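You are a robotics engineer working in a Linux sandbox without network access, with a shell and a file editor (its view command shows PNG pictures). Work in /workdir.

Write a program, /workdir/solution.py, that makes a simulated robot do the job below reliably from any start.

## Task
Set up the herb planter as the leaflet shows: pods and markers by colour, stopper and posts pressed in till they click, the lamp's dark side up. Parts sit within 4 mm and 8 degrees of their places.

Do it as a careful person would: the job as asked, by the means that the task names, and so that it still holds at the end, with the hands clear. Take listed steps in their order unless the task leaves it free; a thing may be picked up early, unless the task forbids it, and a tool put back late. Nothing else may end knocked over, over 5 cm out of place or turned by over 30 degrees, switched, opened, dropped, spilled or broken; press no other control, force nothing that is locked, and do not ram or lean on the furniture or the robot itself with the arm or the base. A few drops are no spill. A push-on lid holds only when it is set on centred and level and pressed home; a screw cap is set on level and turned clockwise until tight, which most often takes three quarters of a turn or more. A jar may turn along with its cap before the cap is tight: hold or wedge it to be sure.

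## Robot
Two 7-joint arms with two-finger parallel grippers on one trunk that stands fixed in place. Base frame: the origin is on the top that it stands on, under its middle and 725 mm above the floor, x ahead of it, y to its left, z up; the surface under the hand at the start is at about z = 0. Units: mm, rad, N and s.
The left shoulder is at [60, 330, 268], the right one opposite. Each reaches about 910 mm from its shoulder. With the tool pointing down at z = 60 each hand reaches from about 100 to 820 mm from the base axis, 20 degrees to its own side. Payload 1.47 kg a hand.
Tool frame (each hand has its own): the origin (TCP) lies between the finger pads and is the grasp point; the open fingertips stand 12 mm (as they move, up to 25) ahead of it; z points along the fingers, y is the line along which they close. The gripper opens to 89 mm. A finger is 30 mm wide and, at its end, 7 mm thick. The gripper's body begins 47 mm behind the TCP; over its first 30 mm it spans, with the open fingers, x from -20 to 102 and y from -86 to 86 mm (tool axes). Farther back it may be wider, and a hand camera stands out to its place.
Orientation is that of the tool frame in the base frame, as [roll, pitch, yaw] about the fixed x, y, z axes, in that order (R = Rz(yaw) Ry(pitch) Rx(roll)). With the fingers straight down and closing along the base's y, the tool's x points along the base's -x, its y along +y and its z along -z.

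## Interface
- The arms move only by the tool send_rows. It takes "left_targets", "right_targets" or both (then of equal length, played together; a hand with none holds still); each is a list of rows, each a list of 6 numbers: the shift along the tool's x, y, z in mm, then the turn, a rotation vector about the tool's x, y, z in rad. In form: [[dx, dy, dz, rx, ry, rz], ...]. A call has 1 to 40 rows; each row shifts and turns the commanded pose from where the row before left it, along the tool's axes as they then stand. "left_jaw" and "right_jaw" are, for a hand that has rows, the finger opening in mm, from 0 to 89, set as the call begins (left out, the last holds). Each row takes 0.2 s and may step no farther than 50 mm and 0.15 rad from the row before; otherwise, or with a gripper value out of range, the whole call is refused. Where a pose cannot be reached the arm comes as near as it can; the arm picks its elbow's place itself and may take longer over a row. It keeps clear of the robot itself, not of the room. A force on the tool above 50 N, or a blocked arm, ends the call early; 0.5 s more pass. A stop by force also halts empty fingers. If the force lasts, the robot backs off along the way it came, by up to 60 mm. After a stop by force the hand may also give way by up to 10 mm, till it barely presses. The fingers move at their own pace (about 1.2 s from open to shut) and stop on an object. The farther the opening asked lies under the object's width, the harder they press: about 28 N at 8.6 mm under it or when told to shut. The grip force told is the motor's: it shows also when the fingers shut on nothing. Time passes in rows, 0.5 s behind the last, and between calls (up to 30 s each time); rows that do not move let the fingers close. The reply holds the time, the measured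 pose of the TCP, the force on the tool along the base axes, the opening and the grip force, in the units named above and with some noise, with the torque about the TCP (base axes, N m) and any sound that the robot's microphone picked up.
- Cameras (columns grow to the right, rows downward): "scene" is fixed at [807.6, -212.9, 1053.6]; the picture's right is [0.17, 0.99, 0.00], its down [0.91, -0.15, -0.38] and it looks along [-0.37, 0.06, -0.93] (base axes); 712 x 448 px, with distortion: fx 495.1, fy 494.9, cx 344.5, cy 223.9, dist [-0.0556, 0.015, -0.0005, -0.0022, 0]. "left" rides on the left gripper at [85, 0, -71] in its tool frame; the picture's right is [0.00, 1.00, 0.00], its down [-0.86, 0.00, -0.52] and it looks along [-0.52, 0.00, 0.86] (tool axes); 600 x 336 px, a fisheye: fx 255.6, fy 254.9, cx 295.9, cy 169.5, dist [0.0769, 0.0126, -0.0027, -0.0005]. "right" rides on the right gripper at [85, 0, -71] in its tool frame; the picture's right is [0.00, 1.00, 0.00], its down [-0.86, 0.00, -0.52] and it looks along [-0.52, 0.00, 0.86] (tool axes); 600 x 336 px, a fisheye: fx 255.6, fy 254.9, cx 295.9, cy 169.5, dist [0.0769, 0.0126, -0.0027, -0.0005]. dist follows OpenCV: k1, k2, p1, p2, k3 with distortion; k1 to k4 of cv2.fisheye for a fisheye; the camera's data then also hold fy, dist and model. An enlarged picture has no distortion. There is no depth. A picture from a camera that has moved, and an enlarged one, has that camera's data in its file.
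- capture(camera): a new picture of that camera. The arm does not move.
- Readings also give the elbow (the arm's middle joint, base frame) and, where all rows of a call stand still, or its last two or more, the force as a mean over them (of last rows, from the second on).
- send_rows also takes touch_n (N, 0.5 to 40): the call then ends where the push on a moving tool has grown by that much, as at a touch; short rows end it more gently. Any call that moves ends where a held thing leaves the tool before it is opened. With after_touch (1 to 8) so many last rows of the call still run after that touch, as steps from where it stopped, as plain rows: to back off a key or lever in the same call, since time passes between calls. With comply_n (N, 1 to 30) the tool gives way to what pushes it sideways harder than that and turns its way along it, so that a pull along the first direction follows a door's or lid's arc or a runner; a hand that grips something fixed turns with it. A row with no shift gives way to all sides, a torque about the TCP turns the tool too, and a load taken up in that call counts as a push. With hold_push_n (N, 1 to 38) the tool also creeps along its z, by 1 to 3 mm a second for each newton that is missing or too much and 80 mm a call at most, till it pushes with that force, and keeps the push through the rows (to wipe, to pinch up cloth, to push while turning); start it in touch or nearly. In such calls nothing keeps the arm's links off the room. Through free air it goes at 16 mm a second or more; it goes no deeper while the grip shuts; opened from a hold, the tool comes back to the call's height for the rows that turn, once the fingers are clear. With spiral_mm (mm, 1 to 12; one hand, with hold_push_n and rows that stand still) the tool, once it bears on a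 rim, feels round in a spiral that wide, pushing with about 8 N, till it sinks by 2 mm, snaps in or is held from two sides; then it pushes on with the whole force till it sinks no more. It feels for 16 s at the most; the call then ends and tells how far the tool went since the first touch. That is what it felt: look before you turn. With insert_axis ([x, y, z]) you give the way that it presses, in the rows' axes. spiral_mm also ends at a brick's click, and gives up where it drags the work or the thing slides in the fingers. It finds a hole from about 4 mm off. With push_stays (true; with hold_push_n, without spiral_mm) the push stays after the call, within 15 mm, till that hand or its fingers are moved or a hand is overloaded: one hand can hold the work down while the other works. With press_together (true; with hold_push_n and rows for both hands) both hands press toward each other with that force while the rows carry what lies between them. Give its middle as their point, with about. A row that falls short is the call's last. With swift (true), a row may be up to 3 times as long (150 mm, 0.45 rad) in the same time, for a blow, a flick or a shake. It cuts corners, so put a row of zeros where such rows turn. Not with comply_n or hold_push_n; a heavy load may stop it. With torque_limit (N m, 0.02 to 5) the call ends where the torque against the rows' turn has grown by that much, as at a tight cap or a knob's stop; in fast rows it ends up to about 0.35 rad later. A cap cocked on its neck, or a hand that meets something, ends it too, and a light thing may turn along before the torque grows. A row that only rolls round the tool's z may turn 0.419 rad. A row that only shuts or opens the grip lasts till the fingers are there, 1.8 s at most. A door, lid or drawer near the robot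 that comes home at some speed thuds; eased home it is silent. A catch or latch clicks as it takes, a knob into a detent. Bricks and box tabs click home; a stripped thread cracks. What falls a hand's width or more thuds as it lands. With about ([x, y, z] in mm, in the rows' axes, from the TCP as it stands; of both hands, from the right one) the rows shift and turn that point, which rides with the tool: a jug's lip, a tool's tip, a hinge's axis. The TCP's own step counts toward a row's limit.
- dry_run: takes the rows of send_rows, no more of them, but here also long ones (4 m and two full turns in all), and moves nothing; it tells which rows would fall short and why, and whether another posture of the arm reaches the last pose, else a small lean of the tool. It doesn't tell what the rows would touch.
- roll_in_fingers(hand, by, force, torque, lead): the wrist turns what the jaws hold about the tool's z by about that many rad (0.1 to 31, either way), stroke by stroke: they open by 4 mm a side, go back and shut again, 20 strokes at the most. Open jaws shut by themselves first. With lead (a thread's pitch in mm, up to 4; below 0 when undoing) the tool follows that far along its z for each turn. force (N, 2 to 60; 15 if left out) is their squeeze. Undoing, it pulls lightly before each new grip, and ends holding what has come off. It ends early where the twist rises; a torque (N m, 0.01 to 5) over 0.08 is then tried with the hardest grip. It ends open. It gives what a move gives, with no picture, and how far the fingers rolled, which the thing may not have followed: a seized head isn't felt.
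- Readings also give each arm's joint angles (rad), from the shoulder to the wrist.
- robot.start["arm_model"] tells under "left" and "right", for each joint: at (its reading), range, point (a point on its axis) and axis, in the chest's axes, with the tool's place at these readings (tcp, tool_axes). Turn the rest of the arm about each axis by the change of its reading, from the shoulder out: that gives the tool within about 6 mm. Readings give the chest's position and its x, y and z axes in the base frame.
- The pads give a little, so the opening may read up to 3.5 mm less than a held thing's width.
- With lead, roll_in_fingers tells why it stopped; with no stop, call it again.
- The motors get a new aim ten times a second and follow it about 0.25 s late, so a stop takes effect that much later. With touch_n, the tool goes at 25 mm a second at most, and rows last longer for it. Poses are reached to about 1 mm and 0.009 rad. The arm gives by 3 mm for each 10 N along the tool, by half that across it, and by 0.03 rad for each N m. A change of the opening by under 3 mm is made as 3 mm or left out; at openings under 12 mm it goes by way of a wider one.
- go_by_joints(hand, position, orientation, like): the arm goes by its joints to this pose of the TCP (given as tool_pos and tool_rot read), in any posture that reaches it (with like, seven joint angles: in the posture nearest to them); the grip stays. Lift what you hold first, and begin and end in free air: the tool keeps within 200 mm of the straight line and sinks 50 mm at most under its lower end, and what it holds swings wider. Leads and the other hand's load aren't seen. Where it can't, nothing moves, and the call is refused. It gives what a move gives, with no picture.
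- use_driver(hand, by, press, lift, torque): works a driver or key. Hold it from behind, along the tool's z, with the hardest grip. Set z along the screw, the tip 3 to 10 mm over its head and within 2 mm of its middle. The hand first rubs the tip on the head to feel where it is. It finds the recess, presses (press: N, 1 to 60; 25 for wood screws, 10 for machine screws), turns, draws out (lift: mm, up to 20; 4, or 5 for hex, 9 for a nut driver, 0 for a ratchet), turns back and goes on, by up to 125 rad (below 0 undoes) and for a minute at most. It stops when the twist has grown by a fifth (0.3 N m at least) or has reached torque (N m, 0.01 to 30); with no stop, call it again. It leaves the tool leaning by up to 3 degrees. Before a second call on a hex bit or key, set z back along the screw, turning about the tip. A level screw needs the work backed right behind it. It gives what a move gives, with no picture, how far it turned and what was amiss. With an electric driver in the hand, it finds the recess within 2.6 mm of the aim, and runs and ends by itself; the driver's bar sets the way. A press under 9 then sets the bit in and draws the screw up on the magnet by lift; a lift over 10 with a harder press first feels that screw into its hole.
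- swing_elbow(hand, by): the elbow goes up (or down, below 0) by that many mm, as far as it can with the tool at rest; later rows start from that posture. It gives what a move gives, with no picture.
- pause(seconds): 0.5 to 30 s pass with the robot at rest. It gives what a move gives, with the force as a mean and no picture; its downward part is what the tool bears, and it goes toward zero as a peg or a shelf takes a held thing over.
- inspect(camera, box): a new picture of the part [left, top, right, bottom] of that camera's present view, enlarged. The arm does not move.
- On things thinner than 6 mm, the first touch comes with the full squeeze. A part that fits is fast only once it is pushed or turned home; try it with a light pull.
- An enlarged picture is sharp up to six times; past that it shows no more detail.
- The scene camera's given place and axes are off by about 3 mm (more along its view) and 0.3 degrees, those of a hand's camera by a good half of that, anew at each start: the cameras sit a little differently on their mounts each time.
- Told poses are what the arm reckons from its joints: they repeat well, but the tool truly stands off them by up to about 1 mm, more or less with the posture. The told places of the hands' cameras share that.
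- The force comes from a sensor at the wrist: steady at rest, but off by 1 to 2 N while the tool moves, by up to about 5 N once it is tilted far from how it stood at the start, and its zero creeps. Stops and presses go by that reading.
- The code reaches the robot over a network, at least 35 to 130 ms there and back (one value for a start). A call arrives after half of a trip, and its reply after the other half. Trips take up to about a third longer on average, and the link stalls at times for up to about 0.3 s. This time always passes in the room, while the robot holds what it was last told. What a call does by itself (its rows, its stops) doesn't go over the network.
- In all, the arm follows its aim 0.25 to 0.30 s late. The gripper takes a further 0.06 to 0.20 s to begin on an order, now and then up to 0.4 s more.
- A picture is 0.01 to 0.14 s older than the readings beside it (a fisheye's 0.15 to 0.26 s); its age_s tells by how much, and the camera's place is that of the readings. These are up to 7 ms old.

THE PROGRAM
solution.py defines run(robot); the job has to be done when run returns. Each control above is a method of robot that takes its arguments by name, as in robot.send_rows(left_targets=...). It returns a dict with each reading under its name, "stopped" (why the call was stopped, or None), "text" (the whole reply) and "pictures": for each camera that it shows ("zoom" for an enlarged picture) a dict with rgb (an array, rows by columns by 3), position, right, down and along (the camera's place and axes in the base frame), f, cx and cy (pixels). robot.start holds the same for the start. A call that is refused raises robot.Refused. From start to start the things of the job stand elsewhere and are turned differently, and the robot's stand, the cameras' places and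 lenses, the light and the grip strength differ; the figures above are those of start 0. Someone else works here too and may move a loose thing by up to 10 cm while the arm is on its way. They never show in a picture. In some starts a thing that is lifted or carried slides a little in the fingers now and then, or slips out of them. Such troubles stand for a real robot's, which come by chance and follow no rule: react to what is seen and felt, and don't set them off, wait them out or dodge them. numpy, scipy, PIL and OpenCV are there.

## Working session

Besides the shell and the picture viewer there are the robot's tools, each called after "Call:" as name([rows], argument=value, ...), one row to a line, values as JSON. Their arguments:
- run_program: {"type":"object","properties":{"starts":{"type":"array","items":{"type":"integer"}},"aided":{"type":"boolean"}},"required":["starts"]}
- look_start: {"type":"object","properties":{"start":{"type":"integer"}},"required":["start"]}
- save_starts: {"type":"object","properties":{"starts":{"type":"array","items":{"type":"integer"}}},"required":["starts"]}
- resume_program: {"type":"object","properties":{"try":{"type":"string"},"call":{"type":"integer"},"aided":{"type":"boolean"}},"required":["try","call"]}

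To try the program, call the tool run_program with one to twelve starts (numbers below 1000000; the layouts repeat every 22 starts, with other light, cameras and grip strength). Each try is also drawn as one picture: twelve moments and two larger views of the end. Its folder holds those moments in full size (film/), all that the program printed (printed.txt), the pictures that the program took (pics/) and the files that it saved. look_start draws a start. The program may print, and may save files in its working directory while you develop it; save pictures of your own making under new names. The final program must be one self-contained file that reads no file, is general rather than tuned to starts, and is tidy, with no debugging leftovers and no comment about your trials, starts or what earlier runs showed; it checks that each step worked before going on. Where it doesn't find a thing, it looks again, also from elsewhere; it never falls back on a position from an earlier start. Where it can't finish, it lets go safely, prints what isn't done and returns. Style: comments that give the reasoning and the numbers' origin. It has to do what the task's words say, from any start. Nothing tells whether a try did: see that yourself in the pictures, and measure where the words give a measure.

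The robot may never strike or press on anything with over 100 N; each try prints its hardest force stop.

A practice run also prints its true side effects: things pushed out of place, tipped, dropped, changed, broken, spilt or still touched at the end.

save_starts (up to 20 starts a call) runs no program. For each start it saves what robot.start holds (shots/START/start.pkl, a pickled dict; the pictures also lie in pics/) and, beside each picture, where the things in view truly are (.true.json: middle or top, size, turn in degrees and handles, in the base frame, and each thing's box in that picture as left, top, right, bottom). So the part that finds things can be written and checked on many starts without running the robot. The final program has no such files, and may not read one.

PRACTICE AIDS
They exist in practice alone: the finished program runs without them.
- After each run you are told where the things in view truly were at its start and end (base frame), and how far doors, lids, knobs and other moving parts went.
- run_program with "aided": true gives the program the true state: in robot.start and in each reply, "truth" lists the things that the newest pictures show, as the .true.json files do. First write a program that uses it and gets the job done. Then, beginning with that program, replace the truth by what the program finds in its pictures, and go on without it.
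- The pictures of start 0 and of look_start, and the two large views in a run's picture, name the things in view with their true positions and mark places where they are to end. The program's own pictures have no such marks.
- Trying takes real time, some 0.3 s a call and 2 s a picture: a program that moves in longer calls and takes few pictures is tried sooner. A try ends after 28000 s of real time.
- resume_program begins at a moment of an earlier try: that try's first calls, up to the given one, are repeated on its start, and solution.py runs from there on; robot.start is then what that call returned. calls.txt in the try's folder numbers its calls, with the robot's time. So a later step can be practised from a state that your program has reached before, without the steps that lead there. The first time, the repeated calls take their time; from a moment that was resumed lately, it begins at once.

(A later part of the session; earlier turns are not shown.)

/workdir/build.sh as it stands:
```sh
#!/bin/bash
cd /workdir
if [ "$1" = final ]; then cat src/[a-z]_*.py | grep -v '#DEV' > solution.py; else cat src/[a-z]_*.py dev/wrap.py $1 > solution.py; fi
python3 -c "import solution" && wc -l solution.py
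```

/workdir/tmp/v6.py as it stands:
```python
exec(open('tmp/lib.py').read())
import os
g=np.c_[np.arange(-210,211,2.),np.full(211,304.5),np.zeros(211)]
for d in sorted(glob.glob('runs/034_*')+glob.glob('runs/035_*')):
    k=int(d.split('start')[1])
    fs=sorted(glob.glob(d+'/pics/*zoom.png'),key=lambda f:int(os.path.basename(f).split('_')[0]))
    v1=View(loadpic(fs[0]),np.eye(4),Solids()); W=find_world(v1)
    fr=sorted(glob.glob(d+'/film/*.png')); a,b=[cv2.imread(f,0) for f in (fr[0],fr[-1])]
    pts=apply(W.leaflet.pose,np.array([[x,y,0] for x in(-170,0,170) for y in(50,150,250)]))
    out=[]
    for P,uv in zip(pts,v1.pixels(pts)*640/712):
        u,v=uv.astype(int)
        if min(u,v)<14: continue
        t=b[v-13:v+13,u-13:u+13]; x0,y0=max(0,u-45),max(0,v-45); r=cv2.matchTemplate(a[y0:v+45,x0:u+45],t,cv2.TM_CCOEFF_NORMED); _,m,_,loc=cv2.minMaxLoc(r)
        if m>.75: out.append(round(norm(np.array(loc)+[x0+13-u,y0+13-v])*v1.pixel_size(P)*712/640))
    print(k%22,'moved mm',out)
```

Call:
run_program(starts=[221,223,224,228,230,234,237,239,240,241], aided=true)

```text
start 221: the program ran to its end; ended at 663 s after 553 calls; force stops 0; side effects: none; picture: runs/038_start221/film.png
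truly, at the start (base frame, mm): herb planter middle [547.0, -136.0, 42.0], turned 133.0 degrees; seed basket middle [755.0, -375.0, 34.0], turned 146.0 degrees; green seed pod middle [657.0, -355.0, 36.0], turned 133.0 degrees; seedling dome middle [417.0, 23.0, 31.0], turned 133.0 degrees; green herb marker middle [243.0, -10.0, 52.0], turned 133.0 degrees; seed basket middle [704.0, -528.0, 22.0], turned 56.0 degrees; purple seed pod middle [340.0, -70.0, 36.0], turned 49.0 degrees; seedling dome middle [548.0, -1.0, 31.0], turned 86.0 degrees; purple herb marker middle [333.0, 75.0, 52.0], turned 133.0 degrees; seed basket middle [739.0, -246.0, 34.0], turned 121.0 degrees; red seed pod middle [715.0, -322.0, 36.0], turned 32.0 degrees; seedling dome middle [690.0, -96.0, 27.0], turned -97.0 degrees; red herb marker middle [288.0, 32.0, 52.0], turned 133.0 degrees; grow lamp middle [459.0, -219.0, 59.0], turned 133.0 degrees; filler stopper middle [299.0, -27.0, 22.0], turned 133.0 degrees; lamp post middle [561.0, -370.0, 79.0], turned 133.0 degrees
truly, at the end (base frame, mm): herb planter middle [547.0, -136.0, 42.0], turned 133.0 degrees; seed basket middle [507.0, -77.0, 62.0], turned -153.0 degrees; green seed pod middle [605.0, -178.0, 68.0], turned 155.0 degrees; seedling dome middle [604.0, -178.0, 91.0], turned 30.0 degrees; green herb marker middle [548.0, -183.0, 80.0], turned -47.0 degrees; seed basket middle [605.0, -179.0, 62.0], turned 80.0 degrees; purple seed pod middle [554.0, -130.0, 68.0], turned -69.0 degrees; seedling dome middle [555.0, -128.0, 91.0], turned 31.0 degrees; purple herb marker middle [500.0, -132.0, 80.0], turned -47.0 degrees; seed basket middle [554.0, -129.0, 62.0], turned 151.0 degrees; red seed pod middle [507.0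, -77.0, 68.0], turned 63.0 degrees; seedling dome middle [507.0, -78.0, 91.0], turned -146.0 degrees; red herb marker middle [453.0, -81.0, 80.0], turned -46.0 degrees; grow lamp middle [531.0, -151.0, 167.0], turned 133.0 degrees; filler stopper middle [650.0, -214.0, 74.0], turned -170.0 degrees; lamp post middle [622.0, -249.0, 107.0], turned 144.0 degrees
The planter is set up.

start 223: the program ran to its end; ended at 798 s after 647 calls; force stops 0; side effects: none; picture: runs/038_start223/film.png
truly, at the start (base frame, mm): herb planter middle [501.0, -34.0, 42.0], turned 92.0 degrees; seed basket middle [405.0, -424.0, 22.0], turned 168.0 degrees; green seed pod middle [459.0, -266.0, 36.0], turned 89.0 degrees; seedling dome middle [343.0, -70.0, 28.0], turned -13.0 degrees; green herb marker middle [406.0, 270.0, 52.0], turned 89.0 degrees; seed basket middle [484.0, -428.0, 22.0], turned -20.0 degrees; purple seed pod middle [446.0, 166.0, 36.0], turned 61.0 degrees; seedling dome middle [541.0, 189.0, 31.0], turned -23.0 degrees; purple herb marker middle [530.0, 268.0, 52.0], turned 89.0 degrees; seed basket middle [349.0, -284.0, 34.0], turned 68.0 degrees; red seed pod middle [619.0, -201.0, 36.0], turned 42.0 degrees; seedling dome middle [629.0, 25.0, 31.0], turned 153.0 degrees; red herb marker middle [468.0, 269.0, 52.0], turned 89.0 degrees; grow lamp middle [414.0, -30.0, 59.0], turned 89.0 degrees; filler stopper middle [434.0, 220.0, 22.0], turned 89.0 degrees; lamp post middle [380.0, -209.0, 79.0], turned 89.0 degrees
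truly, at the end (base frame, mm): herb planter middle [501.0, -34.0, 42.0], turned 92.0 degrees; seed basket middle [516.0, -103.0, 62.0], turned -136.0 degrees; green seed pod middle [515.0, -102.0, 68.0], turned 126.0 degrees; seedling dome middle [515.0, -103.0, 91.0], turned 81.0 degrees; green herb marker middle [474.0, -70.0, 80.0], turned 92.0 degrees; seed basket middle [513.0, -33.0, 62.0], turned -13.0 degrees; purple seed pod middle [513.0, -33.0, 68.0], turned -84.0 degrees; seedling dome middle [511.0, 37.0, 91.0], turned -47.0 degrees; purple herb marker middle [470.0, 1.0, 80.0], turned 92.0 degrees; seed basket middle [512.0, 38.0, 62.0], turned 94.0 degrees; red seed pod middle [512.0, 38.0, 68.0], turned 80.0 degrees; seedling dome middle [513.0, -34.0, 91.0], turned 174.0 degrees; red herb marker middle [468.0, 70.0, 80.0], turned 92.0 degrees; grow lamp middle [480.0, -34.0, 167.0], turned 92.0 degrees; filler stopper middle [528.0, -161.0, 74.0], turned 128.0 degrees; lamp post middle [475.0, 100.0, 107.0], turned 27.0 degrees
Setback: the right hand was stopped on its way.
The planter is set up.

start 224: the program ran to its end; ended at 685 s after 584 calls; force stops 0; side effects: none; picture: runs/038_start224/film.png
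truly, at the start (base frame, mm): herb planter middle [536.0, -43.0, 42.0], turned 89.0 degrees; seed basket middle [505.0, -429.0, 22.0], turned -135.0 degrees; green seed pod middle [463.0, -277.0, 36.0], turned 89.0 degrees; seedling dome middle [366.0, 9.0, 31.0], turned 62.0 degrees; green herb marker middle [407.0, 259.0, 52.0], turned 89.0 degrees; seed basket middle [427.0, -424.0, 22.0], turned -84.0 degrees; purple seed pod middle [469.0, 158.0, 36.0], turned 89.0 degrees; seedling dome middle [629.0, 31.0, 31.0], turned -27.0 degrees; purple herb marker middle [531.0, 257.0, 52.0], turned 89.0 degrees; seed basket middle [388.0, -276.0, 34.0], turned 89.0 degrees; red seed pod middle [517.0, -290.0, 36.0], turned 83.0 degrees; seedling dome middle [634.0, 193.0, 31.0], turned 160.0 degrees; red herb marker middle [469.0, 258.0, 52.0], turned 89.0 degrees; grow lamp middle [416.0, -41.0, 59.0], turned 89.0 degrees; filler stopper middle [435.0, 208.0, 22.0], turned 89.0 degrees; lamp post middle [384.0, -221.0, 79.0], turned 89.0 degrees
truly, at the end (base frame, mm): herb planter middle [535.0, -43.0, 42.0], turned 89.0 degrees; seed basket middle [547.0, -44.0, 62.0], turned -107.0 degrees; green seed pod middle [548.0, -113.0, 68.0], turned 109.0 degrees; seedling dome middle [547.0, -113.0, 91.0], turned 102.0 degrees; green herb marker middle [505.0, -78.0, 80.0], turned 89.0 degrees; seed basket middle [547.0, -113.0, 62.0], turned -45.0 degrees; purple seed pod middle [547.0, -44.0, 68.0], turned 109.0 degrees; seedling dome middle [548.0, -45.0, 91.0], turned 13.0 degrees; purple herb marker middle [506.0, -8.0, 80.0], turned 88.0 degrees; seed basket middle [550.0, 26.0, 62.0], turned 74.0 degrees; red seed pod middle [551.0, 27.0, 68.0], turned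 123.0 degrees; seedling dome middle [549.0, 27.0, 91.0], turned 104.0 degrees; red herb marker middle [507.0, 62.0, 80.0], turned 89.0 degrees; grow lamp middle [513.0, -42.0, 167.0], turned 89.0 degrees; filler stopper middle [554.0, -172.0, 74.0], turned 112.0 degrees; lamp post middle [510.0, -177.0, 107.0], turned 88.0 degrees
The planter is set up.

start 228: the program ran to its end; ended at 691 s after 545 calls; force stops 0; side effects: none; picture: runs/038_start228/film.png
truly, at the start (base frame, mm): herb planter middle [524.0, -78.0, 42.0], turned 89.0 degrees; seed basket middle [547.0, -405.0, 34.0], turned 179.0 degrees; green seed pod middle [468.0, -343.0, 36.0], turned 152.0 degrees; seedling dome middle [621.0, -77.0, 31.0], turned 157.0 degrees; green herb marker middle [396.0, 225.0, 52.0], turned 89.0 degrees; seed basket middle [436.0, -503.0, 22.0], turned -149.0 degrees; purple seed pod middle [442.0, 105.0, 36.0], turned -8.0 degrees; seedling dome middle [592.0, 246.0, 31.0], turned -110.0 degrees; purple herb marker middle [520.0, 223.0, 52.0], turned 89.0 degrees; seed basket middle [545.0, -339.0, 34.0], turned 126.0 degrees; red seed pod middle [612.0, -224.0, 36.0], turned -61.0 degrees; seedling dome middle [655.0, 36.0, 28.0], turned 167.0 degrees; red herb marker middle [458.0, 224.0, 52.0], turned 89.0 degrees; grow lamp middle [404.0, -75.0, 59.0], turned 89.0 degrees; filler stopper middle [479.0, 174.0, 22.0], turned -117.0 degrees; lamp post middle [369.0, -254.0, 79.0], turned 89.0 degrees
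truly, at the end (base frame, mm): herb planter middle [524.0, -78.0, 42.0], turned 89.0 degrees; seed basket middle [537.0, -78.0, 62.0], turned -98.0 degrees; green seed pod middle [536.0, -147.0, 68.0], turned 159.0 degrees; seedling dome middle [535.0, -147.0, 91.0], turned -174.0 degrees; green herb marker middle [493.0, -111.0, 80.0], turned 89.0 degrees; seed basket middle [535.0, -148.0, 62.0], turned -107.0 degrees; purple seed pod middle [537.0, -78.0, 68.0], turned 14.0 degrees; seedling dome middle [535.0, -78.0, 91.0], turned -158.0 degrees; purple herb marker middle [494.0, -42.0, 80.0], turned 89.0 degrees; seed basket middle [538.0, -8.0, 62.0], turned 156.0 degrees; red seed pod middle [538.0, -8.0, 68.0], turned -33.0 degrees; seedling dome middle [537.0, -8.0, 91.0], turned 108.0 degrees; red herb marker middle [497.0, 29.0, 80.0], turned 89.0 degrees; grow lamp middle [502.0, -76.0, 167.0], turned 89.0 degrees; filler stopper middle [543.0, -206.0, 74.0], turned -117.0 degrees; lamp post middle [498.0, -211.0, 107.0], turned 66.0 degrees
Setback: the basket is not between the fingers.
The planter is set up.

start 230: the program ran to its end; ended at 622 s after 546 calls; force stops 0; side effects: none; picture: runs/038_start230/film.png
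truly, at the start (base frame, mm): herb planter middle [535.0, 12.0, 42.0], turned 89.0 degrees; seed basket middle [488.0, -322.0, 34.0], turned 129.0 degrees; green seed pod middle [460.0, -221.0, 36.0], turned 89.0 degrees; seedling dome middle [658.0, 304.0, 31.0], turned 55.0 degrees; green herb marker middle [409.0, 315.0, 52.0], turned 89.0 degrees; seed basket middle [335.0, -373.0, 22.0], turned 166.0 degrees; purple seed pod middle [484.0, 201.0, 36.0], turned 87.0 degrees; seedling dome middle [649.0, 77.0, 31.0], turned -75.0 degrees; purple herb marker middle [533.0, 312.0, 52.0], turned 89.0 degrees; seed basket middle [626.0, -124.0, 34.0], turned -102.0 degrees; red seed pod middle [563.0, -198.0, 36.0], turned 26.0 degrees; seedling dome middle [611.0, 217.0, 31.0], turned -90.0 degrees; red herb marker middle [471.0, 314.0, 52.0], turned 89.0 degrees; grow lamp middle [416.0, 15.0, 59.0], turned 89.0 degrees; filler stopper middle [437.0, 265.0, 22.0], turned 89.0 degrees; lamp post middle [381.0, -164.0, 79.0], turned 89.0 degrees
truly, at the end (base frame, mm): herb planter middle [536.0, 12.0, 42.0], turned 89.0 degrees; seed basket middle [547.0, -58.0, 62.0], turned 153.0 degrees; green seed pod middle [548.0, -59.0, 68.0], turned 112.0 degrees; seedling dome middle [549.0, 12.0, 91.0], turned -1.0 degrees; green herb marker middle [505.0, -22.0, 80.0], turned 89.0 degrees; seed basket middle [550.0, 82.0, 62.0], turned -28.0 degrees; purple seed pod middle [549.0, 11.0, 68.0], turned 90.0 degrees; seedling dome middle [549.0, 82.0, 91.0], turned -109.0 degrees; purple herb marker middle [506.0, 47.0, 80.0], turned 88.0 degrees; seed basket middle [549.0, 11.0, 62.0], turned -98.0 degrees; red seed pod middle [550.0, 83.0, 68.0], turned 58.0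 degrees; seedling dome middle [546.0, -58.0, 91.0], turned -151.0 degrees; red herb marker middle [508.0, 117.0, 80.0], turned 89.0 degrees; grow lamp middle [514.0, 13.0, 167.0], turned 88.0 degrees; filler stopper middle [554.0, -116.0, 74.0], turned 132.0 degrees; lamp post middle [517.0, 147.0, 107.0], turned -158.0 degrees
The planter is set up.

start 234: the program ran to its end; ended at 679 s after 563 calls; force stops 0; side effects: none; picture: runs/038_start234/film.png
truly, at the start (base frame, mm): herb planter middle [530.0, -150.0, 42.0], turned 90.0 degrees; seed basket middle [462.0, -511.0, 28.0], turned -146.0 degrees; green seed pod middle [460.0, -385.0, 36.0], turned 90.0 degrees; seedling dome middle [660.0, 194.0, 25.0], turned 90.0 degrees; green herb marker middle [396.0, 150.0, 52.0], turned 90.0 degrees; seed basket middle [344.0, -512.0, 27.0], turned 146.0 degrees; purple seed pod middle [480.0, 42.0, 36.0], turned 68.0 degrees; seedling dome middle [636.0, 28.0, 31.0], turned -64.0 degrees; purple herb marker middle [520.0, 150.0, 52.0], turned 90.0 degrees; seed basket middle [405.0, -392.0, 34.0], turned 97.0 degrees; red seed pod middle [588.0, -388.0, 36.0], turned -79.0 degrees; seedling dome middle [667.0, -165.0, 26.0], turned 26.0 degrees; red herb marker middle [458.0, 150.0, 52.0], turned 90.0 degrees; grow lamp middle [410.0, -150.0, 59.0], turned 90.0 degrees; filler stopper middle [425.0, 100.0, 22.0], turned 90.0 degrees; lamp post middle [380.0, -330.0, 79.0], turned 90.0 degrees
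truly, at the end (base frame, mm): herb planter middle [530.0, -150.0, 42.0], turned 90.0 degrees; seed basket middle [543.0, -150.0, 62.0], turned -85.0 degrees; green seed pod middle [543.0, -219.0, 68.0], turned 131.0 degrees; seedling dome middle [542.0, -151.0, 91.0], turned 3.0 degrees; green herb marker middle [501.0, -184.0, 80.0], turned 90.0 degrees; seed basket middle [543.0, -220.0, 62.0], turned -150.0 degrees; purple seed pod middle [543.0, -150.0, 68.0], turned -9.0 degrees; seedling dome middle [543.0, -220.0, 91.0], turned -45.0 degrees; purple herb marker middle [500.0, -114.0, 80.0], turned 90.0 degrees; seed basket middle [543.0, -79.0, 62.0], turned -151.0 degrees; red seed pod middle [543.0, -78.0, 68.0], turned -35.0 degrees; seedling dome middle [542.0, -79.0, 91.0], turned 85.0 degrees; red herb marker middle [500.0, -44.0, 80.0], turned 90.0 degrees; grow lamp middle [507.0, -150.0, 167.0], turned 90.0 degrees; filler stopper middle [552.0, -278.0, 74.0], turned -47.0 degrees; lamp post middle [508.0, -16.0, 107.0], turned 149.0 degrees
The planter is set up.

start 237: the program ran to its end; ended at 773 s after 623 calls; force stops 0; side effects: none; picture: runs/038_start237/film.png
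truly, at the start (base frame, mm): herb planter middle [530.0, 0.0, 42.0], turned 90.0 degrees; seed basket middle [496.0, -361.0, 27.0], turned -14.0 degrees; green seed pod middle [460.0, -235.0, 36.0], turned 90.0 degrees; seedling dome middle [371.0, -45.0, 31.0], turned -89.0 degrees; green herb marker middle [396.0, 300.0, 52.0], turned 90.0 degrees; seed basket middle [326.0, -307.0, 22.0], turned -104.0 degrees; purple seed pod middle [460.0, 200.0, 36.0], turned 90.0 degrees; seedling dome middle [624.0, 283.0, 31.0], turned -77.0 degrees; purple herb marker middle [520.0, 300.0, 52.0], turned 90.0 degrees; seed basket middle [301.0, -100.0, 22.0], turned 80.0 degrees; red seed pod middle [563.0, -224.0, 36.0], turned 128.0 degrees; seedling dome middle [660.0, 127.0, 28.0], turned -48.0 degrees; red herb marker middle [458.0, 300.0, 52.0], turned 90.0 degrees; grow lamp middle [410.0, 0.0, 59.0], turned 90.0 degrees; filler stopper middle [425.0, 250.0, 22.0], turned 90.0 degrees; lamp post middle [380.0, -180.0, 79.0], turned 90.0 degrees
truly, at the end (base frame, mm): herb planter middle [530.0, 0.0, 42.0], turned 90.0 degrees; seed basket middle [542.0, -69.0, 62.0], turned 30.0 degrees; green seed pod middle [542.0, -68.0, 68.0], turned 103.0 degrees; seedling dome middle [542.0, 0.0, 91.0], turned -3.0 degrees; green herb marker middle [500.0, -35.0, 80.0], turned 90.0 degrees; seed basket middle [542.0, 0.0, 62.0], turned -165.0 degrees; purple seed pod middle [542.0, 0.0, 68.0], turned 82.0 degrees; seedling dome middle [542.0, -70.0, 91.0], turned -121.0 degrees; purple herb marker middle [500.0, 35.0, 80.0], turned 90.0 degrees; seed basket middle [543.0, 71.0, 62.0], turned -45.0 degrees; red seed pod middle [544.0, 71.0, 68.0], turned 169.0 degrees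; seedling dome middle [542.0, 70.0, 91.0], turned -107.0 degrees; red herb marker middle [500.0, 105.0, 80.0], turned 90.0 degrees; grow lamp middle [508.0, 1.0, 167.0], turned 90.0 degrees; filler stopper middle [552.0, -128.0, 74.0], turned 132.0 degrees; lamp post middle [508.0, 134.0, 107.0], turned -156.0 degrees
The planter is set up.

start 239: the program ran to its end; ended at 689 s after 563 calls; force stops 0; side effects: none; picture: runs/038_start239/film.png
truly, at the start (base frame, mm): herb planter middle [548.0, -138.0, 42.0], turned 88.0 degrees; seed basket middle [461.0, -528.0, 21.0], turned 174.0 degrees; green seed pod middle [475.0, -386.0, 36.0], turned 9.0 degrees; seedling dome middle [571.0, 67.0, 31.0], turned 88.0 degrees; green herb marker middle [426.0, 167.0, 52.0], turned 88.0 degrees; seed basket middle [393.0, -489.0, 28.0], turned 21.0 degrees; purple seed pod middle [503.0, 51.0, 36.0], turned -179.0 degrees; seedling dome middle [629.0, 149.0, 31.0], turned 88.0 degrees; purple herb marker middle [550.0, 162.0, 52.0], turned 88.0 degrees; seed basket middle [366.0, -211.0, 34.0], turned 176.0 degrees; red seed pod middle [582.0, -379.0, 36.0], turned -69.0 degrees; seedling dome middle [662.0, -29.0, 31.0], turned -71.0 degrees; red herb marker middle [488.0, 165.0, 52.0], turned 88.0 degrees; grow lamp middle [428.0, -133.0, 59.0], turned 88.0 degrees; filler stopper middle [453.0, 116.0, 22.0], turned 88.0 degrees; lamp post middle [391.0, -312.0, 79.0], turned 88.0 degrees
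truly, at the end (base frame, mm): herb planter middle [548.0, -138.0, 42.0], turned 88.0 degrees; seed basket middle [563.0, -69.0, 62.0], turned -31.0 degrees; green seed pod middle [558.0, -207.0, 68.0], turned 31.0 degrees; seedling dome middle [557.0, -208.0, 91.0], turned 70.0 degrees; green herb marker middle [516.0, -172.0, 80.0], turned 88.0 degrees; seed basket middle [560.0, -138.0, 62.0], turned 99.0 degrees; purple seed pod middle [560.0, -137.0, 68.0], turned -117.0 degrees; seedling dome middle [563.0, -68.0, 91.0], turned 40.0 degrees; purple herb marker middle [520.0, -102.0, 80.0], turned 88.0 degrees; seed basket middle [558.0, -208.0, 62.0], turned -180.0 degrees; red seed pod middle [563.0, -69.0, 68.0], turned -52.0 degrees; seedling dome middle [560.0, -139.0, 91.0], turned -45.0 degrees; red herb marker middle [522.0, -31.0, 80.0], turned 88.0 degrees; grow lamp middle [526.0, -136.0, 167.0], turned 88.0 degrees; filler stopper middle [565.0, -266.0, 74.0], turned 81.0 degrees; lamp post middle [521.0, -271.0, 107.0], turned 95.0 degrees
The planter is set up.

start 240: the program ran to its end; ended at 707 s after 584 calls; force stops 0; side effects: none; picture: runs/038_start240/film.png
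truly, at the start (base frame, mm): herb planter middle [529.0, -52.0, 42.0], turned -85.0 degrees; seed basket middle [397.0, -448.0, 22.0], turned 49.0 degrees; green seed pod middle [462.0, -278.0, 36.0], turned 89.0 degrees; seedling dome middle [608.0, 162.0, 31.0], turned -17.0 degrees; green herb marker middle [409.0, 258.0, 52.0], turned 89.0 degrees; seed basket middle [386.0, -346.0, 34.0], turned 89.0 degrees; purple seed pod middle [490.0, 171.0, 36.0], turned 22.0 degrees; seedling dome middle [661.0, 309.0, 25.0], turned -51.0 degrees; purple herb marker middle [533.0, 256.0, 52.0], turned 89.0 degrees; seed basket middle [598.0, -313.0, 34.0], turned 14.0 degrees; red seed pod middle [516.0, -270.0, 36.0], turned -173.0 degrees; seedling dome middle [656.0, -46.0, 31.0], turned -161.0 degrees; red herb marker middle [471.0, 257.0, 52.0], turned 89.0 degrees; grow lamp middle [417.0, -42.0, 59.0], turned 89.0 degrees; filler stopper middle [437.0, 208.0, 22.0], turned 89.0 degrees; lamp post middle [383.0, -221.0, 79.0], turned 89.0 degrees
truly, at the end (base frame, mm): herb planter middle [529.0, -52.0, 42.0], turned -85.0 degrees; seed basket middle [518.0, -55.0, 62.0], turned 110.0 degrees; green seed pod middle [512.0, 19.0, 68.0], turned 113.0 degrees; seedling dome middle [517.0, -54.0, 91.0], turned -44.0 degrees; green herb marker middle [556.0, -14.0, 80.0], turned 94.0 degrees; seed basket middle [523.0, -123.0, 62.0], turned 109.0 degrees; purple seed pod middle [518.0, -56.0, 68.0], turned 6.0 degrees; seedling dome middle [523.0, -122.0, 91.0], turned -158.0 degrees; purple herb marker middle [562.0, -85.0, 80.0], turned 95.0 degrees; seed basket middle [512.0, 18.0, 62.0], turned 50.0 degrees; red seed pod middle [523.0, -123.0, 68.0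], turned -147.0 degrees; seedling dome middle [511.0, 19.0, 91.0], turned -138.0 degrees; red herb marker middle [568.0, -154.0, 80.0], turned 95.0 degrees; grow lamp middle [552.0, -50.0, 167.0], turned 95.0 degrees; filler stopper middle [496.0, 74.0, 74.0], turned 133.0 degrees; lamp post middle [562.0, -184.0, 107.0], turned 127.0 degrees
Setback: the purple pod is not between the fingers.
The planter is set up.

start 241: the program ran to its end; ended at 699 s after 598 calls; force stops 0; side effects: none; picture: runs/038_start241/film.png
truly, at the start (base frame, mm): herb planter middle [490.0, -21.0, 42.0], turned 135.0 degrees; seed basket middle [723.0, -175.0, 34.0], turned 66.0 degrees; green seed pod middle [607.0, -236.0, 36.0], turned 135.0 degrees; seedling dome middle [355.0, 246.0, 31.0], turned 173.0 degrees; green herb marker middle [183.0, 96.0, 52.0], turned 135.0 degrees; seed basket middle [754.0, -281.0, 22.0], turned -85.0 degrees; purple seed pod middle [299.0, 71.0, 36.0], turned 135.0 degrees; seedling dome middle [148.0, 44.0, 26.0], turned -3.0 degrees; purple herb marker middle [271.0, 184.0, 52.0], turned 135.0 degrees; seed basket middle [426.0, -209.0, 34.0], turned -29.0 degrees; red seed pod middle [650.0, -202.0, 36.0], turned 131.0 degrees; seedling dome middle [588.0, 64.0, 28.0], turned 146.0 degrees; red herb marker middle [227.0, 140.0, 52.0], turned 135.0 degrees; grow lamp middle [406.0, -106.0, 59.0], turned 135.0 degrees; filler stopper middle [239.0, 81.0, 22.0], turned 135.0 degrees; lamp post middle [512.0, -254.0, 79.0], turned 135.0 degrees
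truly, at the end (base frame, mm): herb planter middle [490.0, -21.0, 42.0], turned 135.0 degrees; seed basket middle [499.0, -12.0, 62.0], turned 105.0 degrees; green seed pod middle [550.0, -61.0, 68.0], turned 155.0 degrees; seedling dome middle [548.0, -61.0, 91.0], turned 118.0 degrees; green herb marker middle [495.0, -67.0, 80.0], turned -45.0 degrees; seed basket middle [450.0, 37.0, 62.0], turned -40.0 degrees; purple seed pod middle [500.0, -12.0, 68.0], turned 176.0 degrees; seedling dome middle [449.0, 37.0, 91.0], turned -61.0 degrees; purple herb marker middle [445.0, -18.0, 80.0], turned -45.0 degrees; seed basket middle [549.0, -61.0, 62.0], turned -28.0 degrees; red seed pod middle [450.0, 38.0, 68.0], turned 152.0 degrees; seedling dome middle [499.0, -13.0, 91.0], turned 58.0 degrees; red herb marker middle [394.0, 32.0, 80.0], turned -45.0 degrees; grow lamp middle [475.0, -36.0, 167.0], turned 135.0 degrees; filler stopper middle [596.0, -96.0, 74.0], turned -178.0 degrees; lamp post middle [570.0, -131.0, 107.0], turned 158.0 degrees
The planter is set up.
```

```bash
cd /workdir && grep -E "leant|POSTURE|TROUBLE|noroute|refused|CRASH" runs/038_*/log.txt | cut -c1-330; sed -i "s#glob.glob('runs/034_\*')+glob.glob('runs/035_\*')#glob.glob('runs/'+sys.argv[1]+'_*')#" tmp/v6.py; python3 tmp/v6.py 038; grep -h ">>" runs/038_*/log.txt | sed 's/^[0-9]* [0-9]*s //' | sed 's/[0-9.]\+/N/g' | cut -c1-200 | sort | uniq -c | sort -rn | head -20
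```

```text
runs/038_start223/log.txt:63 93s TROUBLE the right hand was stopped on its way
runs/038_start228/log.txt:57 84s TROUBLE the basket is not between the fingers
runs/038_start228/log.txt:314 405s POSTURE [ 0.44 -0.02 0.16 2.44 0.17 0.19 0.88] [ 0.17 -0.02 0.43 2.44 0.2 0.18 0.85]
runs/038_start234/log.txt:341 432s POSTURE [ 0.48 -0.05 0. 2.25 0. 0.64 2.05] [ 0.22 -0.05 0.26 2.25 0.02 0.64 2.03]
runs/038_start240/log.txt:166 211s TROUBLE the purple pod is not between the fingers
runs/038_start241/log.txt:453 552s POSTURE [ 1.16 -0.04 -0. 2.19 -0. 0.99 2.25] [ 0.93 -0.03 0.23 2.17 0.01 1. 2.25]
1 moved mm [0, 0, 0, 0, 0, 0, 0]
3 moved mm [69, 21, 0, 0, 0, 0, 0, 0]
4 moved mm [0, 0, 0, 0]
8 moved mm [0, 0, 0, 0, 0]
10 moved mm [0, 72, 0, 0, 0]
14 moved mm [0, 0, 0, 0, 0, 0, 0]
17 moved mm [0, 0, 0, 0, 0]
19 moved mm [0, 0, 42, 0, 0, 0, 0, 0, 0]
20 moved mm [0, 0, 0, 0, 0]
21 moved mm [0, 0, 0, 0, 0, 0, 0, 0, 0]
     30 >> heard: snap
      2 >> the right tool went since the first touch: [-N, -N, -N]|stopped in row N (right hand): it sank and bears again, or is held from two sides; the commanded pose is now the measured one
      1 >> the right tool went since the first touch: [N, -N, -N]
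      1 >> the left tool went since the first touch: [N, N, -N]
      1 >> the left tool went since the first touch: [N, -N, -N]|stopped in row N (left hand): it sank and bears again, or is held from two sides; the commanded pose is now the measured one
      1 >> the left tool went since the first touch: [-N, N, -N]
      1 >> the left tool went since the first touch: [-N, -N, -N]|stopped in row N (left hand): it sank and bears again, or is held from two sides; the commanded pose is now the measured one
      1 >> stopped in row N (right hand): the held thing left the tool; the commanded pose is now the measured one
```

```bash
cd /workdir && python3 - <<'E'
import cv2,glob,numpy as np
rows=[]
for k in (223,230,239):
    fr=sorted(glob.glob(f'runs/038_start{k}/film/*.png')); 
    a,b=[cv2.imread(f) for f in (fr[0],fr[-1])]
    rows.append(np.hstack([a,b]))
print(fr)
cv2.imwrite('tmp/o.png',np.vstack(rows))
E
```

```text
['runs/038_start239/film/00_0s.png', 'runs/038_start239/film/01_25s.png', 'runs/038_start239/film/02_70s.png', 'runs/038_start239/film/03_93s.png', 'runs/038_start239/film/04_129s.png', 'runs/038_start239/film/05_161s.png', 'runs/038_start239/film/06_225s.png', 'runs/038_start239/film/07_280s.png', 'runs/038_start239/film/08_387s.png', 'runs/038_start239/film/09_481s.png', 'runs/038_start239/film/10_623s.png', 'runs/038_start239/film/11_689s.png']
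```

View /workdir/tmp/o.png

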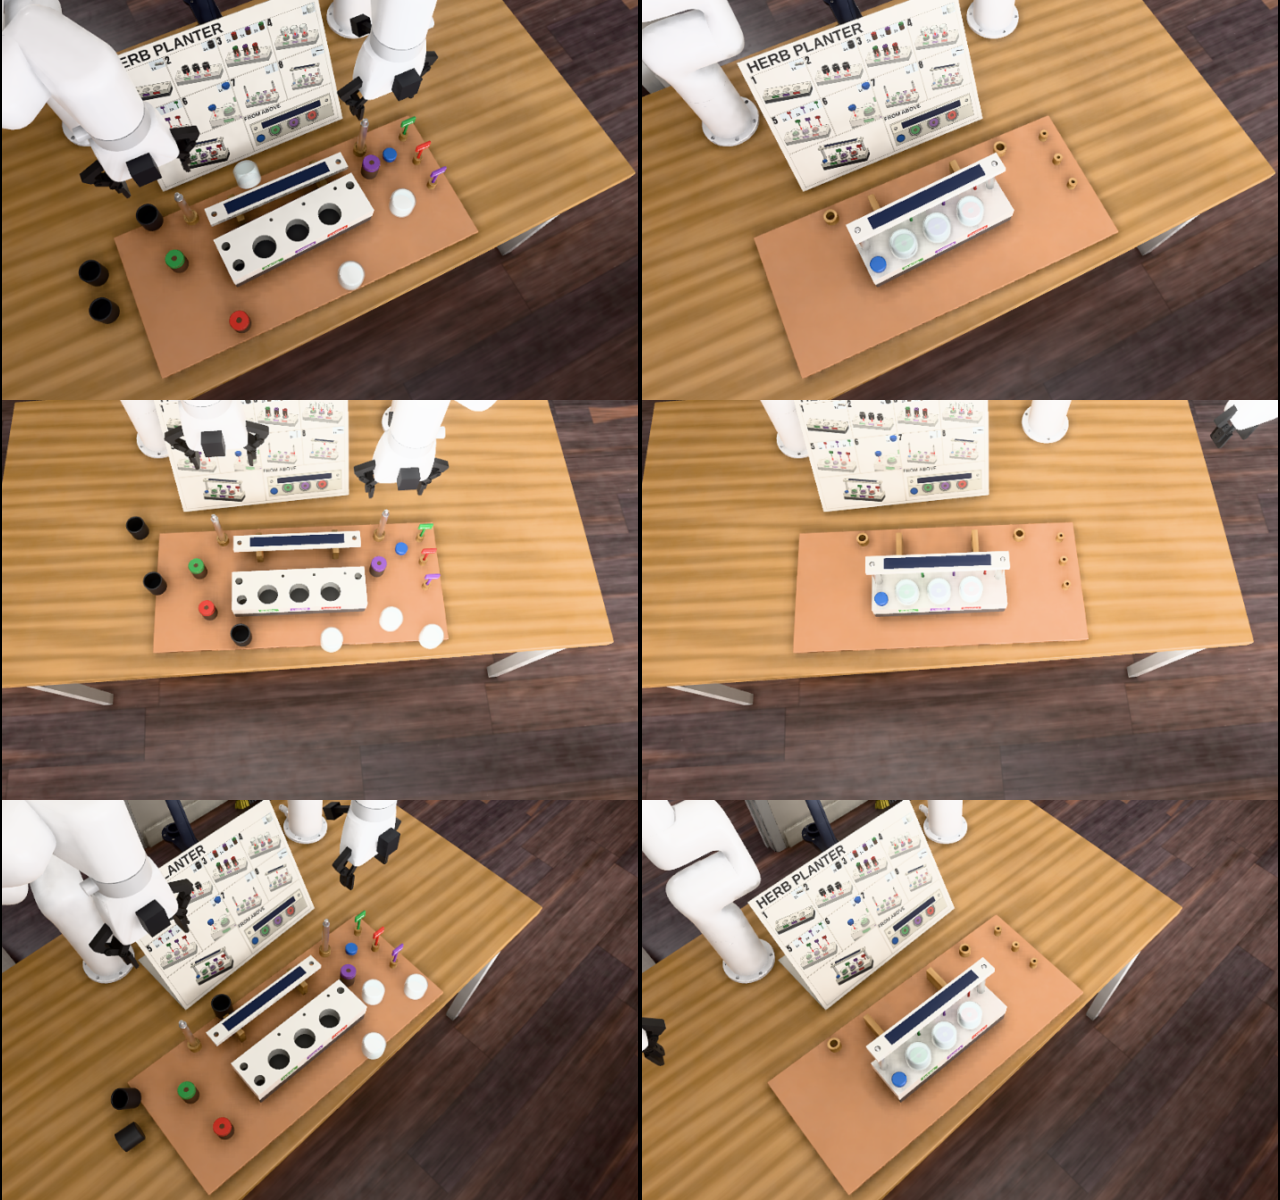

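```bash
cd /workdir && ./build.sh final && awk 'length>120' solution.py; grep -n "DEV\|pickle\|log(\|open(\|truth" solution.py; python3 -m pyflakes solution.py 2>&1 | head; cat src/a_head.py src/c_models.py
```

```text
2027 solution.py
python3.13: No module named pyflakes
"""Sets up the herb planter in the leaflet's order: baskets, pods, domes, markers, stopper, posts, lamp.

Every thing has a small model made of boxes, cylinders and the edges that show in a picture. The scene
camera finds the things, the hand cameras measure them again just before each grasp and each insertion,
and the same models tell which grasps and paths are free. A part that lies or leans is stood up first.
Each part is checked in its place before the next one is fetched.

Lengths are in mm, angles in rad, forces in N. A pose is a 4 x 4 matrix in the base frame.
"""
import itertools
import re
from collections import namedtuple
from contextlib import contextmanager
from functools import lru_cache

import cv2
import numpy as np

# ---------------------------------------------------------------------------------------- the things

# A tone weighs red, green and blue so that a clear step from a thing to what lies round it comes to 1.
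# The board is about (215, 145, 100) and the table (200, 150, 75); the coloured tones sum to zero, so
# that shadows and white things hardly count.
TONES = {"green": np.array([-1, 1, 0]) / 40, "purple": np.array([0, -1, 1]) / 45,
         "red": np.array([1, -2, 1]) / 50, "blue": np.array([-1, 0, 1]) / 70,
         "pale": np.array([-0.5, 0, 1]) / 25, "dark": np.array([-1, -1, -1]) / 120,
         "board": np.array([1, -2, 1]) / 20}
PALE_OR_DARK = np.array([TONES["pale"], TONES["dark"]]) * 2.5  # metal mirrors whatever lies round it
YELLOW_OR_DARK = np.array([-TONES["board"] * 2, TONES["dark"] * 2.5])  # brass, against the board
DARK_OR_GREY = np.array([TONES["dark"], TONES["blue"] * 2])  # wood in deep shadow is still brown

# Where to look for a thing: ranges of hue (degrees), saturation and brightness (both 0 to 1).
COLOURS = {"green": ((90, 170), (0.3, 1), (0.2, 1)), "purple": ((255, 315), (0.3, 1), (0.25, 1)),
           "red": ((-15, 11), (0.5, 1), (0.45, 1)), "blue": ((195, 235), (0.5, 1), (0.4, 1)),
           "black": ((-30, 330), (0, 1), (0, 0.26)), "pale": ((-30, 330), (0, 0.33), (0.45, 1)),
           "wood": ((12, 50), (0.35, 0.85), (0.45, 1))}


def edge(point, along, outward, face, other_face, tone):
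    """Edge samples as [sample, item, axis]. A sample shows if just one of its two faces is turned to the
    camera; a mark drawn on a surface has one face only. Of a pair of tones, either will do."""
    tones = np.broadcast_to(tone, (2, 3))
    return np.stack(np.broadcast_arrays(point, along, outward, face, other_face, *tones), 1).astype(float)


def radial(angles, r, z=0.0):
    return np.stack([r * np.cos(angles), r * np.sin(angles), np.full(len(angles), z)], 1)


def ring(r, z, tone, face=(0, 1), other_face=(0, 0), outward=(1, 0), at=(0, 0)):
    """A round edge, with a sample every 3 mm; directions are given as (radial, axial)."""
    a = around(max(12, int(2 * r)))
    return edge(radial(a, r, z) + [*at, 0], radial(a + np.pi / 2, 1), radial(a, *outward),
                radial(a, *face), radial(a, *other_face), tone)


def lathe(profile, tone, spacing=3):
    """The outline of a turned body; its profile is a list of (radius, height) from the bottom up."""
    profile = np.array(profile, float)
    steps = np.diff(profile, axis=0)
    faces = unit(steps[:, ::-1] * [1, -1])
    edges = [ring(r, z, tone, below, above, below + above)
             for (r, z), below, above in zip(profile[1:], faces, faces[1:])]
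    a, half_facet = around(36), np.pi / 36
    for start, step, face in zip(profile, steps, faces):
        count = int(step[1] / spacing)
        for share in (np.arange(count) + 0.5) / max(count, 1):
            edges.append(edge(radial(a, *(start + share * step)), radial(a, *unit(step)), radial(a, *face),
                              radial(a - half_facet, *face), radial(a + half_facet, *face), tone))
    return np.vstack(edges)


def outline(block, tone, spacing):
    """The outline of a box. One without height is a patch drawn on a level surface."""
    middle, half, edges = block.poses[0, :3, 3], block.half[0], []
    for (a, b, along), sign_a, sign_b in itertools.product(((X, Z, Y), (Y, Z, X), (X, Y, Z)), (-1, 1), (-1, 1)):
        count = int(2 * half @ along / spacing)
        shares = np.linspace(-1, 1, 2 * count + 1)[1::2, None]
        points = middle + half * (sign_a * a + sign_b * b + shares * along)
        if half[2] > 0:
            edges.append(edge(points, along, sign_a * a + sign_b * b, sign_a * a, sign_b * b, tone))
        elif sign_b > 0:
            edges.append(edge(points, along, sign_a * a, Z, 0 * Z, tone))
    return np.vstack(edges)


class Shape:
    """What a thing looks like. Its origin is the middle of its underside.

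    `spot` is a point that shows in `colour`, `grain` the step of a search for it. A part that stands in
    a holder has a second shape, `with_holder`.
    """

    def __init__(self, name, solids, edges, colour=None, spot=(0, 0, 0), grain=3.0):
        self.name, self.solids = name, solids
        self.edges = self.edges_from_afar = self.edges_on_planter = np.vstack(edges)
        self.colour, self.spot, self.grain = colour, np.array(spot, float), grain
        self.points = np.vstack(solids.surfaces(2.5 * grain))
        self.size = np.ptp(self.points, axis=0)
        self.middle = self.points.min(0) + self.size / 2
        self.is_round = solids.is_round.all()
        self.holder, self.with_holder, self.bare = Solids(), self, self

    @property
    def is_squat(self):
        """Whether it stands without a holder."""
        return self.with_holder is self.bare

    def held_by(self, holder, edges=(), above=0.0):
        self.holder = holder
        shown = self.edges[self.edges[:, 0, 2] >= above]
        self.with_holder = Shape(self.name, self.solids + holder, [shown, *edges], self.colour, self.spot, self.grain)
        self.with_holder.bare, self.with_holder.middle = self, self.middle
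        return self


def in_brass_ring(shape, radius):
    edges = lathe([(0, 0), (radius, 0), (radius, RING_TOP), (0, RING_TOP)], YELLOW_OR_DARK)
    return shape.held_by(cylinder(radius, 0, RING_TOP), [edges], above=RING_TOP + 2)


def pod(colour):
    tone = TONES[colour]
    edges = [lathe([(0, 0), (16, 0), (18, 2), (18, 37)], TONES["dark"]),
             lathe([(17.8, 38), (17.8, 46), (17, 48), (0, 48)], tone),
             ring(17.8, 38, tone, face=(1, 0), outward=(0, -1)), ring(5, 48, -tone)]
    return Shape(colour + " pod", cylinder(18, 0, 48), edges, colour, (0, 0, 44))


def marker(colour):
    plate = box((-16, 16), (-3, 3), (60, 80))
    edges = [outline(box((-15.7, 15.7), (-2.3, 2.3), (60.3, 79.7)), TONES[colour], 3),  # its edges are rounded
             lathe([(0, 0), (2, 0), (2.9, 1), (2.9, 58)], TONES[colour])]
    return in_brass_ring(Shape(colour + " marker", plate + cylinder(3, 0, 60), edges, colour, (0, 0, 70), 2.0), 8.7)


# All sizes are measured in enlarged pictures. The planter's x runs along it, its y to its back.
BOARD_TOP, PLANTER_TOP, RING_TOP = 12.0, 60.0, 20.0
WELLS = [(-70, -12), (0, -12), (70, -12)]
MARKER_HOLES = [(-35, 30), (35, 30), (105, 30)]
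POST_HOLES = [(-134, 22), (134, 22)]
FILLER = (-128, -22)
HOLES = [(at, r) for places, r in ((WELLS, 22.7), (MARKER_HOLES, 3.5), (POST_HOLES, 8.3), ([FILLER], 11.2))
         for at in places]
HERBS = ("green", "purple", "red")

PLANTER = Shape("planter", box((-150, 150), (-45, 45), (0, PLANTER_TOP)),
                [outline(box((-150, 150), (-45, 45), (30, PLANTER_TOP)), TONES["pale"] / 1.5, 10),
                 *[ring(r, PLANTER_TOP, TONES["dark"] * 1.5, at=at) for at, r in HOLES]],
                "pale", (0, 28, PLANTER_TOP), 6.0)
BOARD_BOX = box((-340, 340), (-150, 150), (0, BOARD_TOP))
BOARD = Shape("board", BOARD_BOX, [outline(BOARD_BOX, TONES["board"], 15)], grain=10.0)
SHEET = box((-210, 210), (5.5, 304.5), (-2, 0))
TOP_EDGE = np.linspace([-210, 304.5, 0], [210, 304.5, 0], 43)
LEAFLET_SLOPE = np.pi / 3
LEAFLET_FOOT = box((-210, 210), (0, 190), (0, 6)).moved(pose(R=turn(-LEAFLET_SLOPE * X)))
LEAFLET = Shape("leaflet", SHEET + LEAFLET_FOOT, [outline(SHEET, TONES["pale"] / 2, 12)], grain=8.0)
PATCH = Shape("patch of the table", cylinder(110, 0, 30), [np.zeros((0, 7, 3))], grain=12.0)  # fills a hand's view

BASKET = Shape("basket", cylinder(22, 0, 44),
               [lathe([(0, 0), (20, 0), (22, 2), (22, 44), (0, 44)], DARK_OR_GREY),
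                ring(19, 42, TONES["dark"] * 6)], "black", (0, 0, 22))
PODS = {colour: pod(colour) for colour in HERBS}
DOME_PROFILE = [(0, 0), (25.7, 0), (25.7, 33), (22.5, 37), (0, 37)]
DOME = Shape("dome", cylinder(26, 0, 37),
             [lathe(DOME_PROFILE, TONES["pale"] * 3),
              lathe([(0, 0), (23.2, 0), (23.2, 34), (0, 34)], TONES["pale"] * 2),
              ring(25.7, 0, -TONES["dark"] * 2.5, face=(0, -1)),  # its bright rim tells when it is upside down
              ring(23.2, 0, TONES["dark"] * 2.5, face=(0, -1))], "pale", (0, 0, 30))
# From afar the two faces of its clear wall blur into one outline; against the white planter it looks grey.
DOME.edges_from_afar = lathe([(0, 0), (24.1, 0), (24.1, 33), (22, 36), (0, 36)], TONES["pale"] * 1.5)
DOME.edges_on_planter = lathe(DOME_PROFILE, [TONES["pale"] * 3, TONES["dark"] * 5])
MARKERS = {colour: marker(colour) for colour in HERBS}
ON_EDGE = turn(np.arctan2(60, 13) * Y)  # a marker can also rest on its tip and a corner of its plate
STOPPER = Shape("stopper", cylinder(15, 10, 20) + cylinder(11, 0, 10),
                [lathe([(0, 10), (15, 10), (15, 18), (13, 20), (0, 20)], TONES["blue"] * 1.5),
                 lathe([(0, 0), (10, 0), (11, 1), (11, 9)], TONES["blue"] * 1.5)], "blue", (0, 0, 15))
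POST = in_brass_ring(Shape("post", cylinder(8, 0, 120) + cylinder(4.9, 120, 134),
                           [lathe([(0, 0), (7, 0), (8, 1), (8, 120), (0, 120)], PALE_OR_DARK, 7),
                            lathe([(4.9, 124), (4.9, 132), (3.3, 134), (0, 134)], PALE_OR_DARK),
                            ring(8, 120, TONES["pale"] * 2)], "pale", (0, 0, 124), 2.5), 14)
LAMP_BOX = box((-148, 148), (-18, 18), (0, 12.5))
LAMP_STANDS = box((-97, -83), (-30, 30), (-40, 0)) + box((83, 97), (-30, 30), (-40, 0))
LAMP = Shape("lamp", LAMP_BOX,
             [outline(LAMP_BOX, TONES["pale"] / 1.5, 8),
              outline(box((-110, 110), (-11.9, 11.9), (13, 13)), TONES["dark"] / 2, 5),
              *[ring(5.4, 12.5, TONES["dark"] * 1.5, at=(x, 0)) for x, _ in POST_HOLES]],
             "pale", (0, 15, 12.5), 4.0).held_by(LAMP_STANDS)  # sought by its frame, as glare can whiten the panel


class Thing:
    """A shape at a pose; `seat` is its place on the planter once it has been put there."""

    def __init__(self, shape, T):
        self.shape, self.pose, self.seat = shape, T, None

    @property
    def kind(self):
        return self.shape.bare

    @property
    def middle(self):
        return apply(self.pose, self.shape.middle)

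    @property
    def solids(self):
        return self.shape.solids.moved(self.pose)

    @property
    def tilt(self):
        return angle(self.pose[:3, 2], Z)

    def margin(self, points):
        """How far inside its outline the points lie, seen from above."""
        return (self.shape.size[:2] / 2 - np.abs(apply(inverse(self.pose), points)[..., :2])).min(-1)
```

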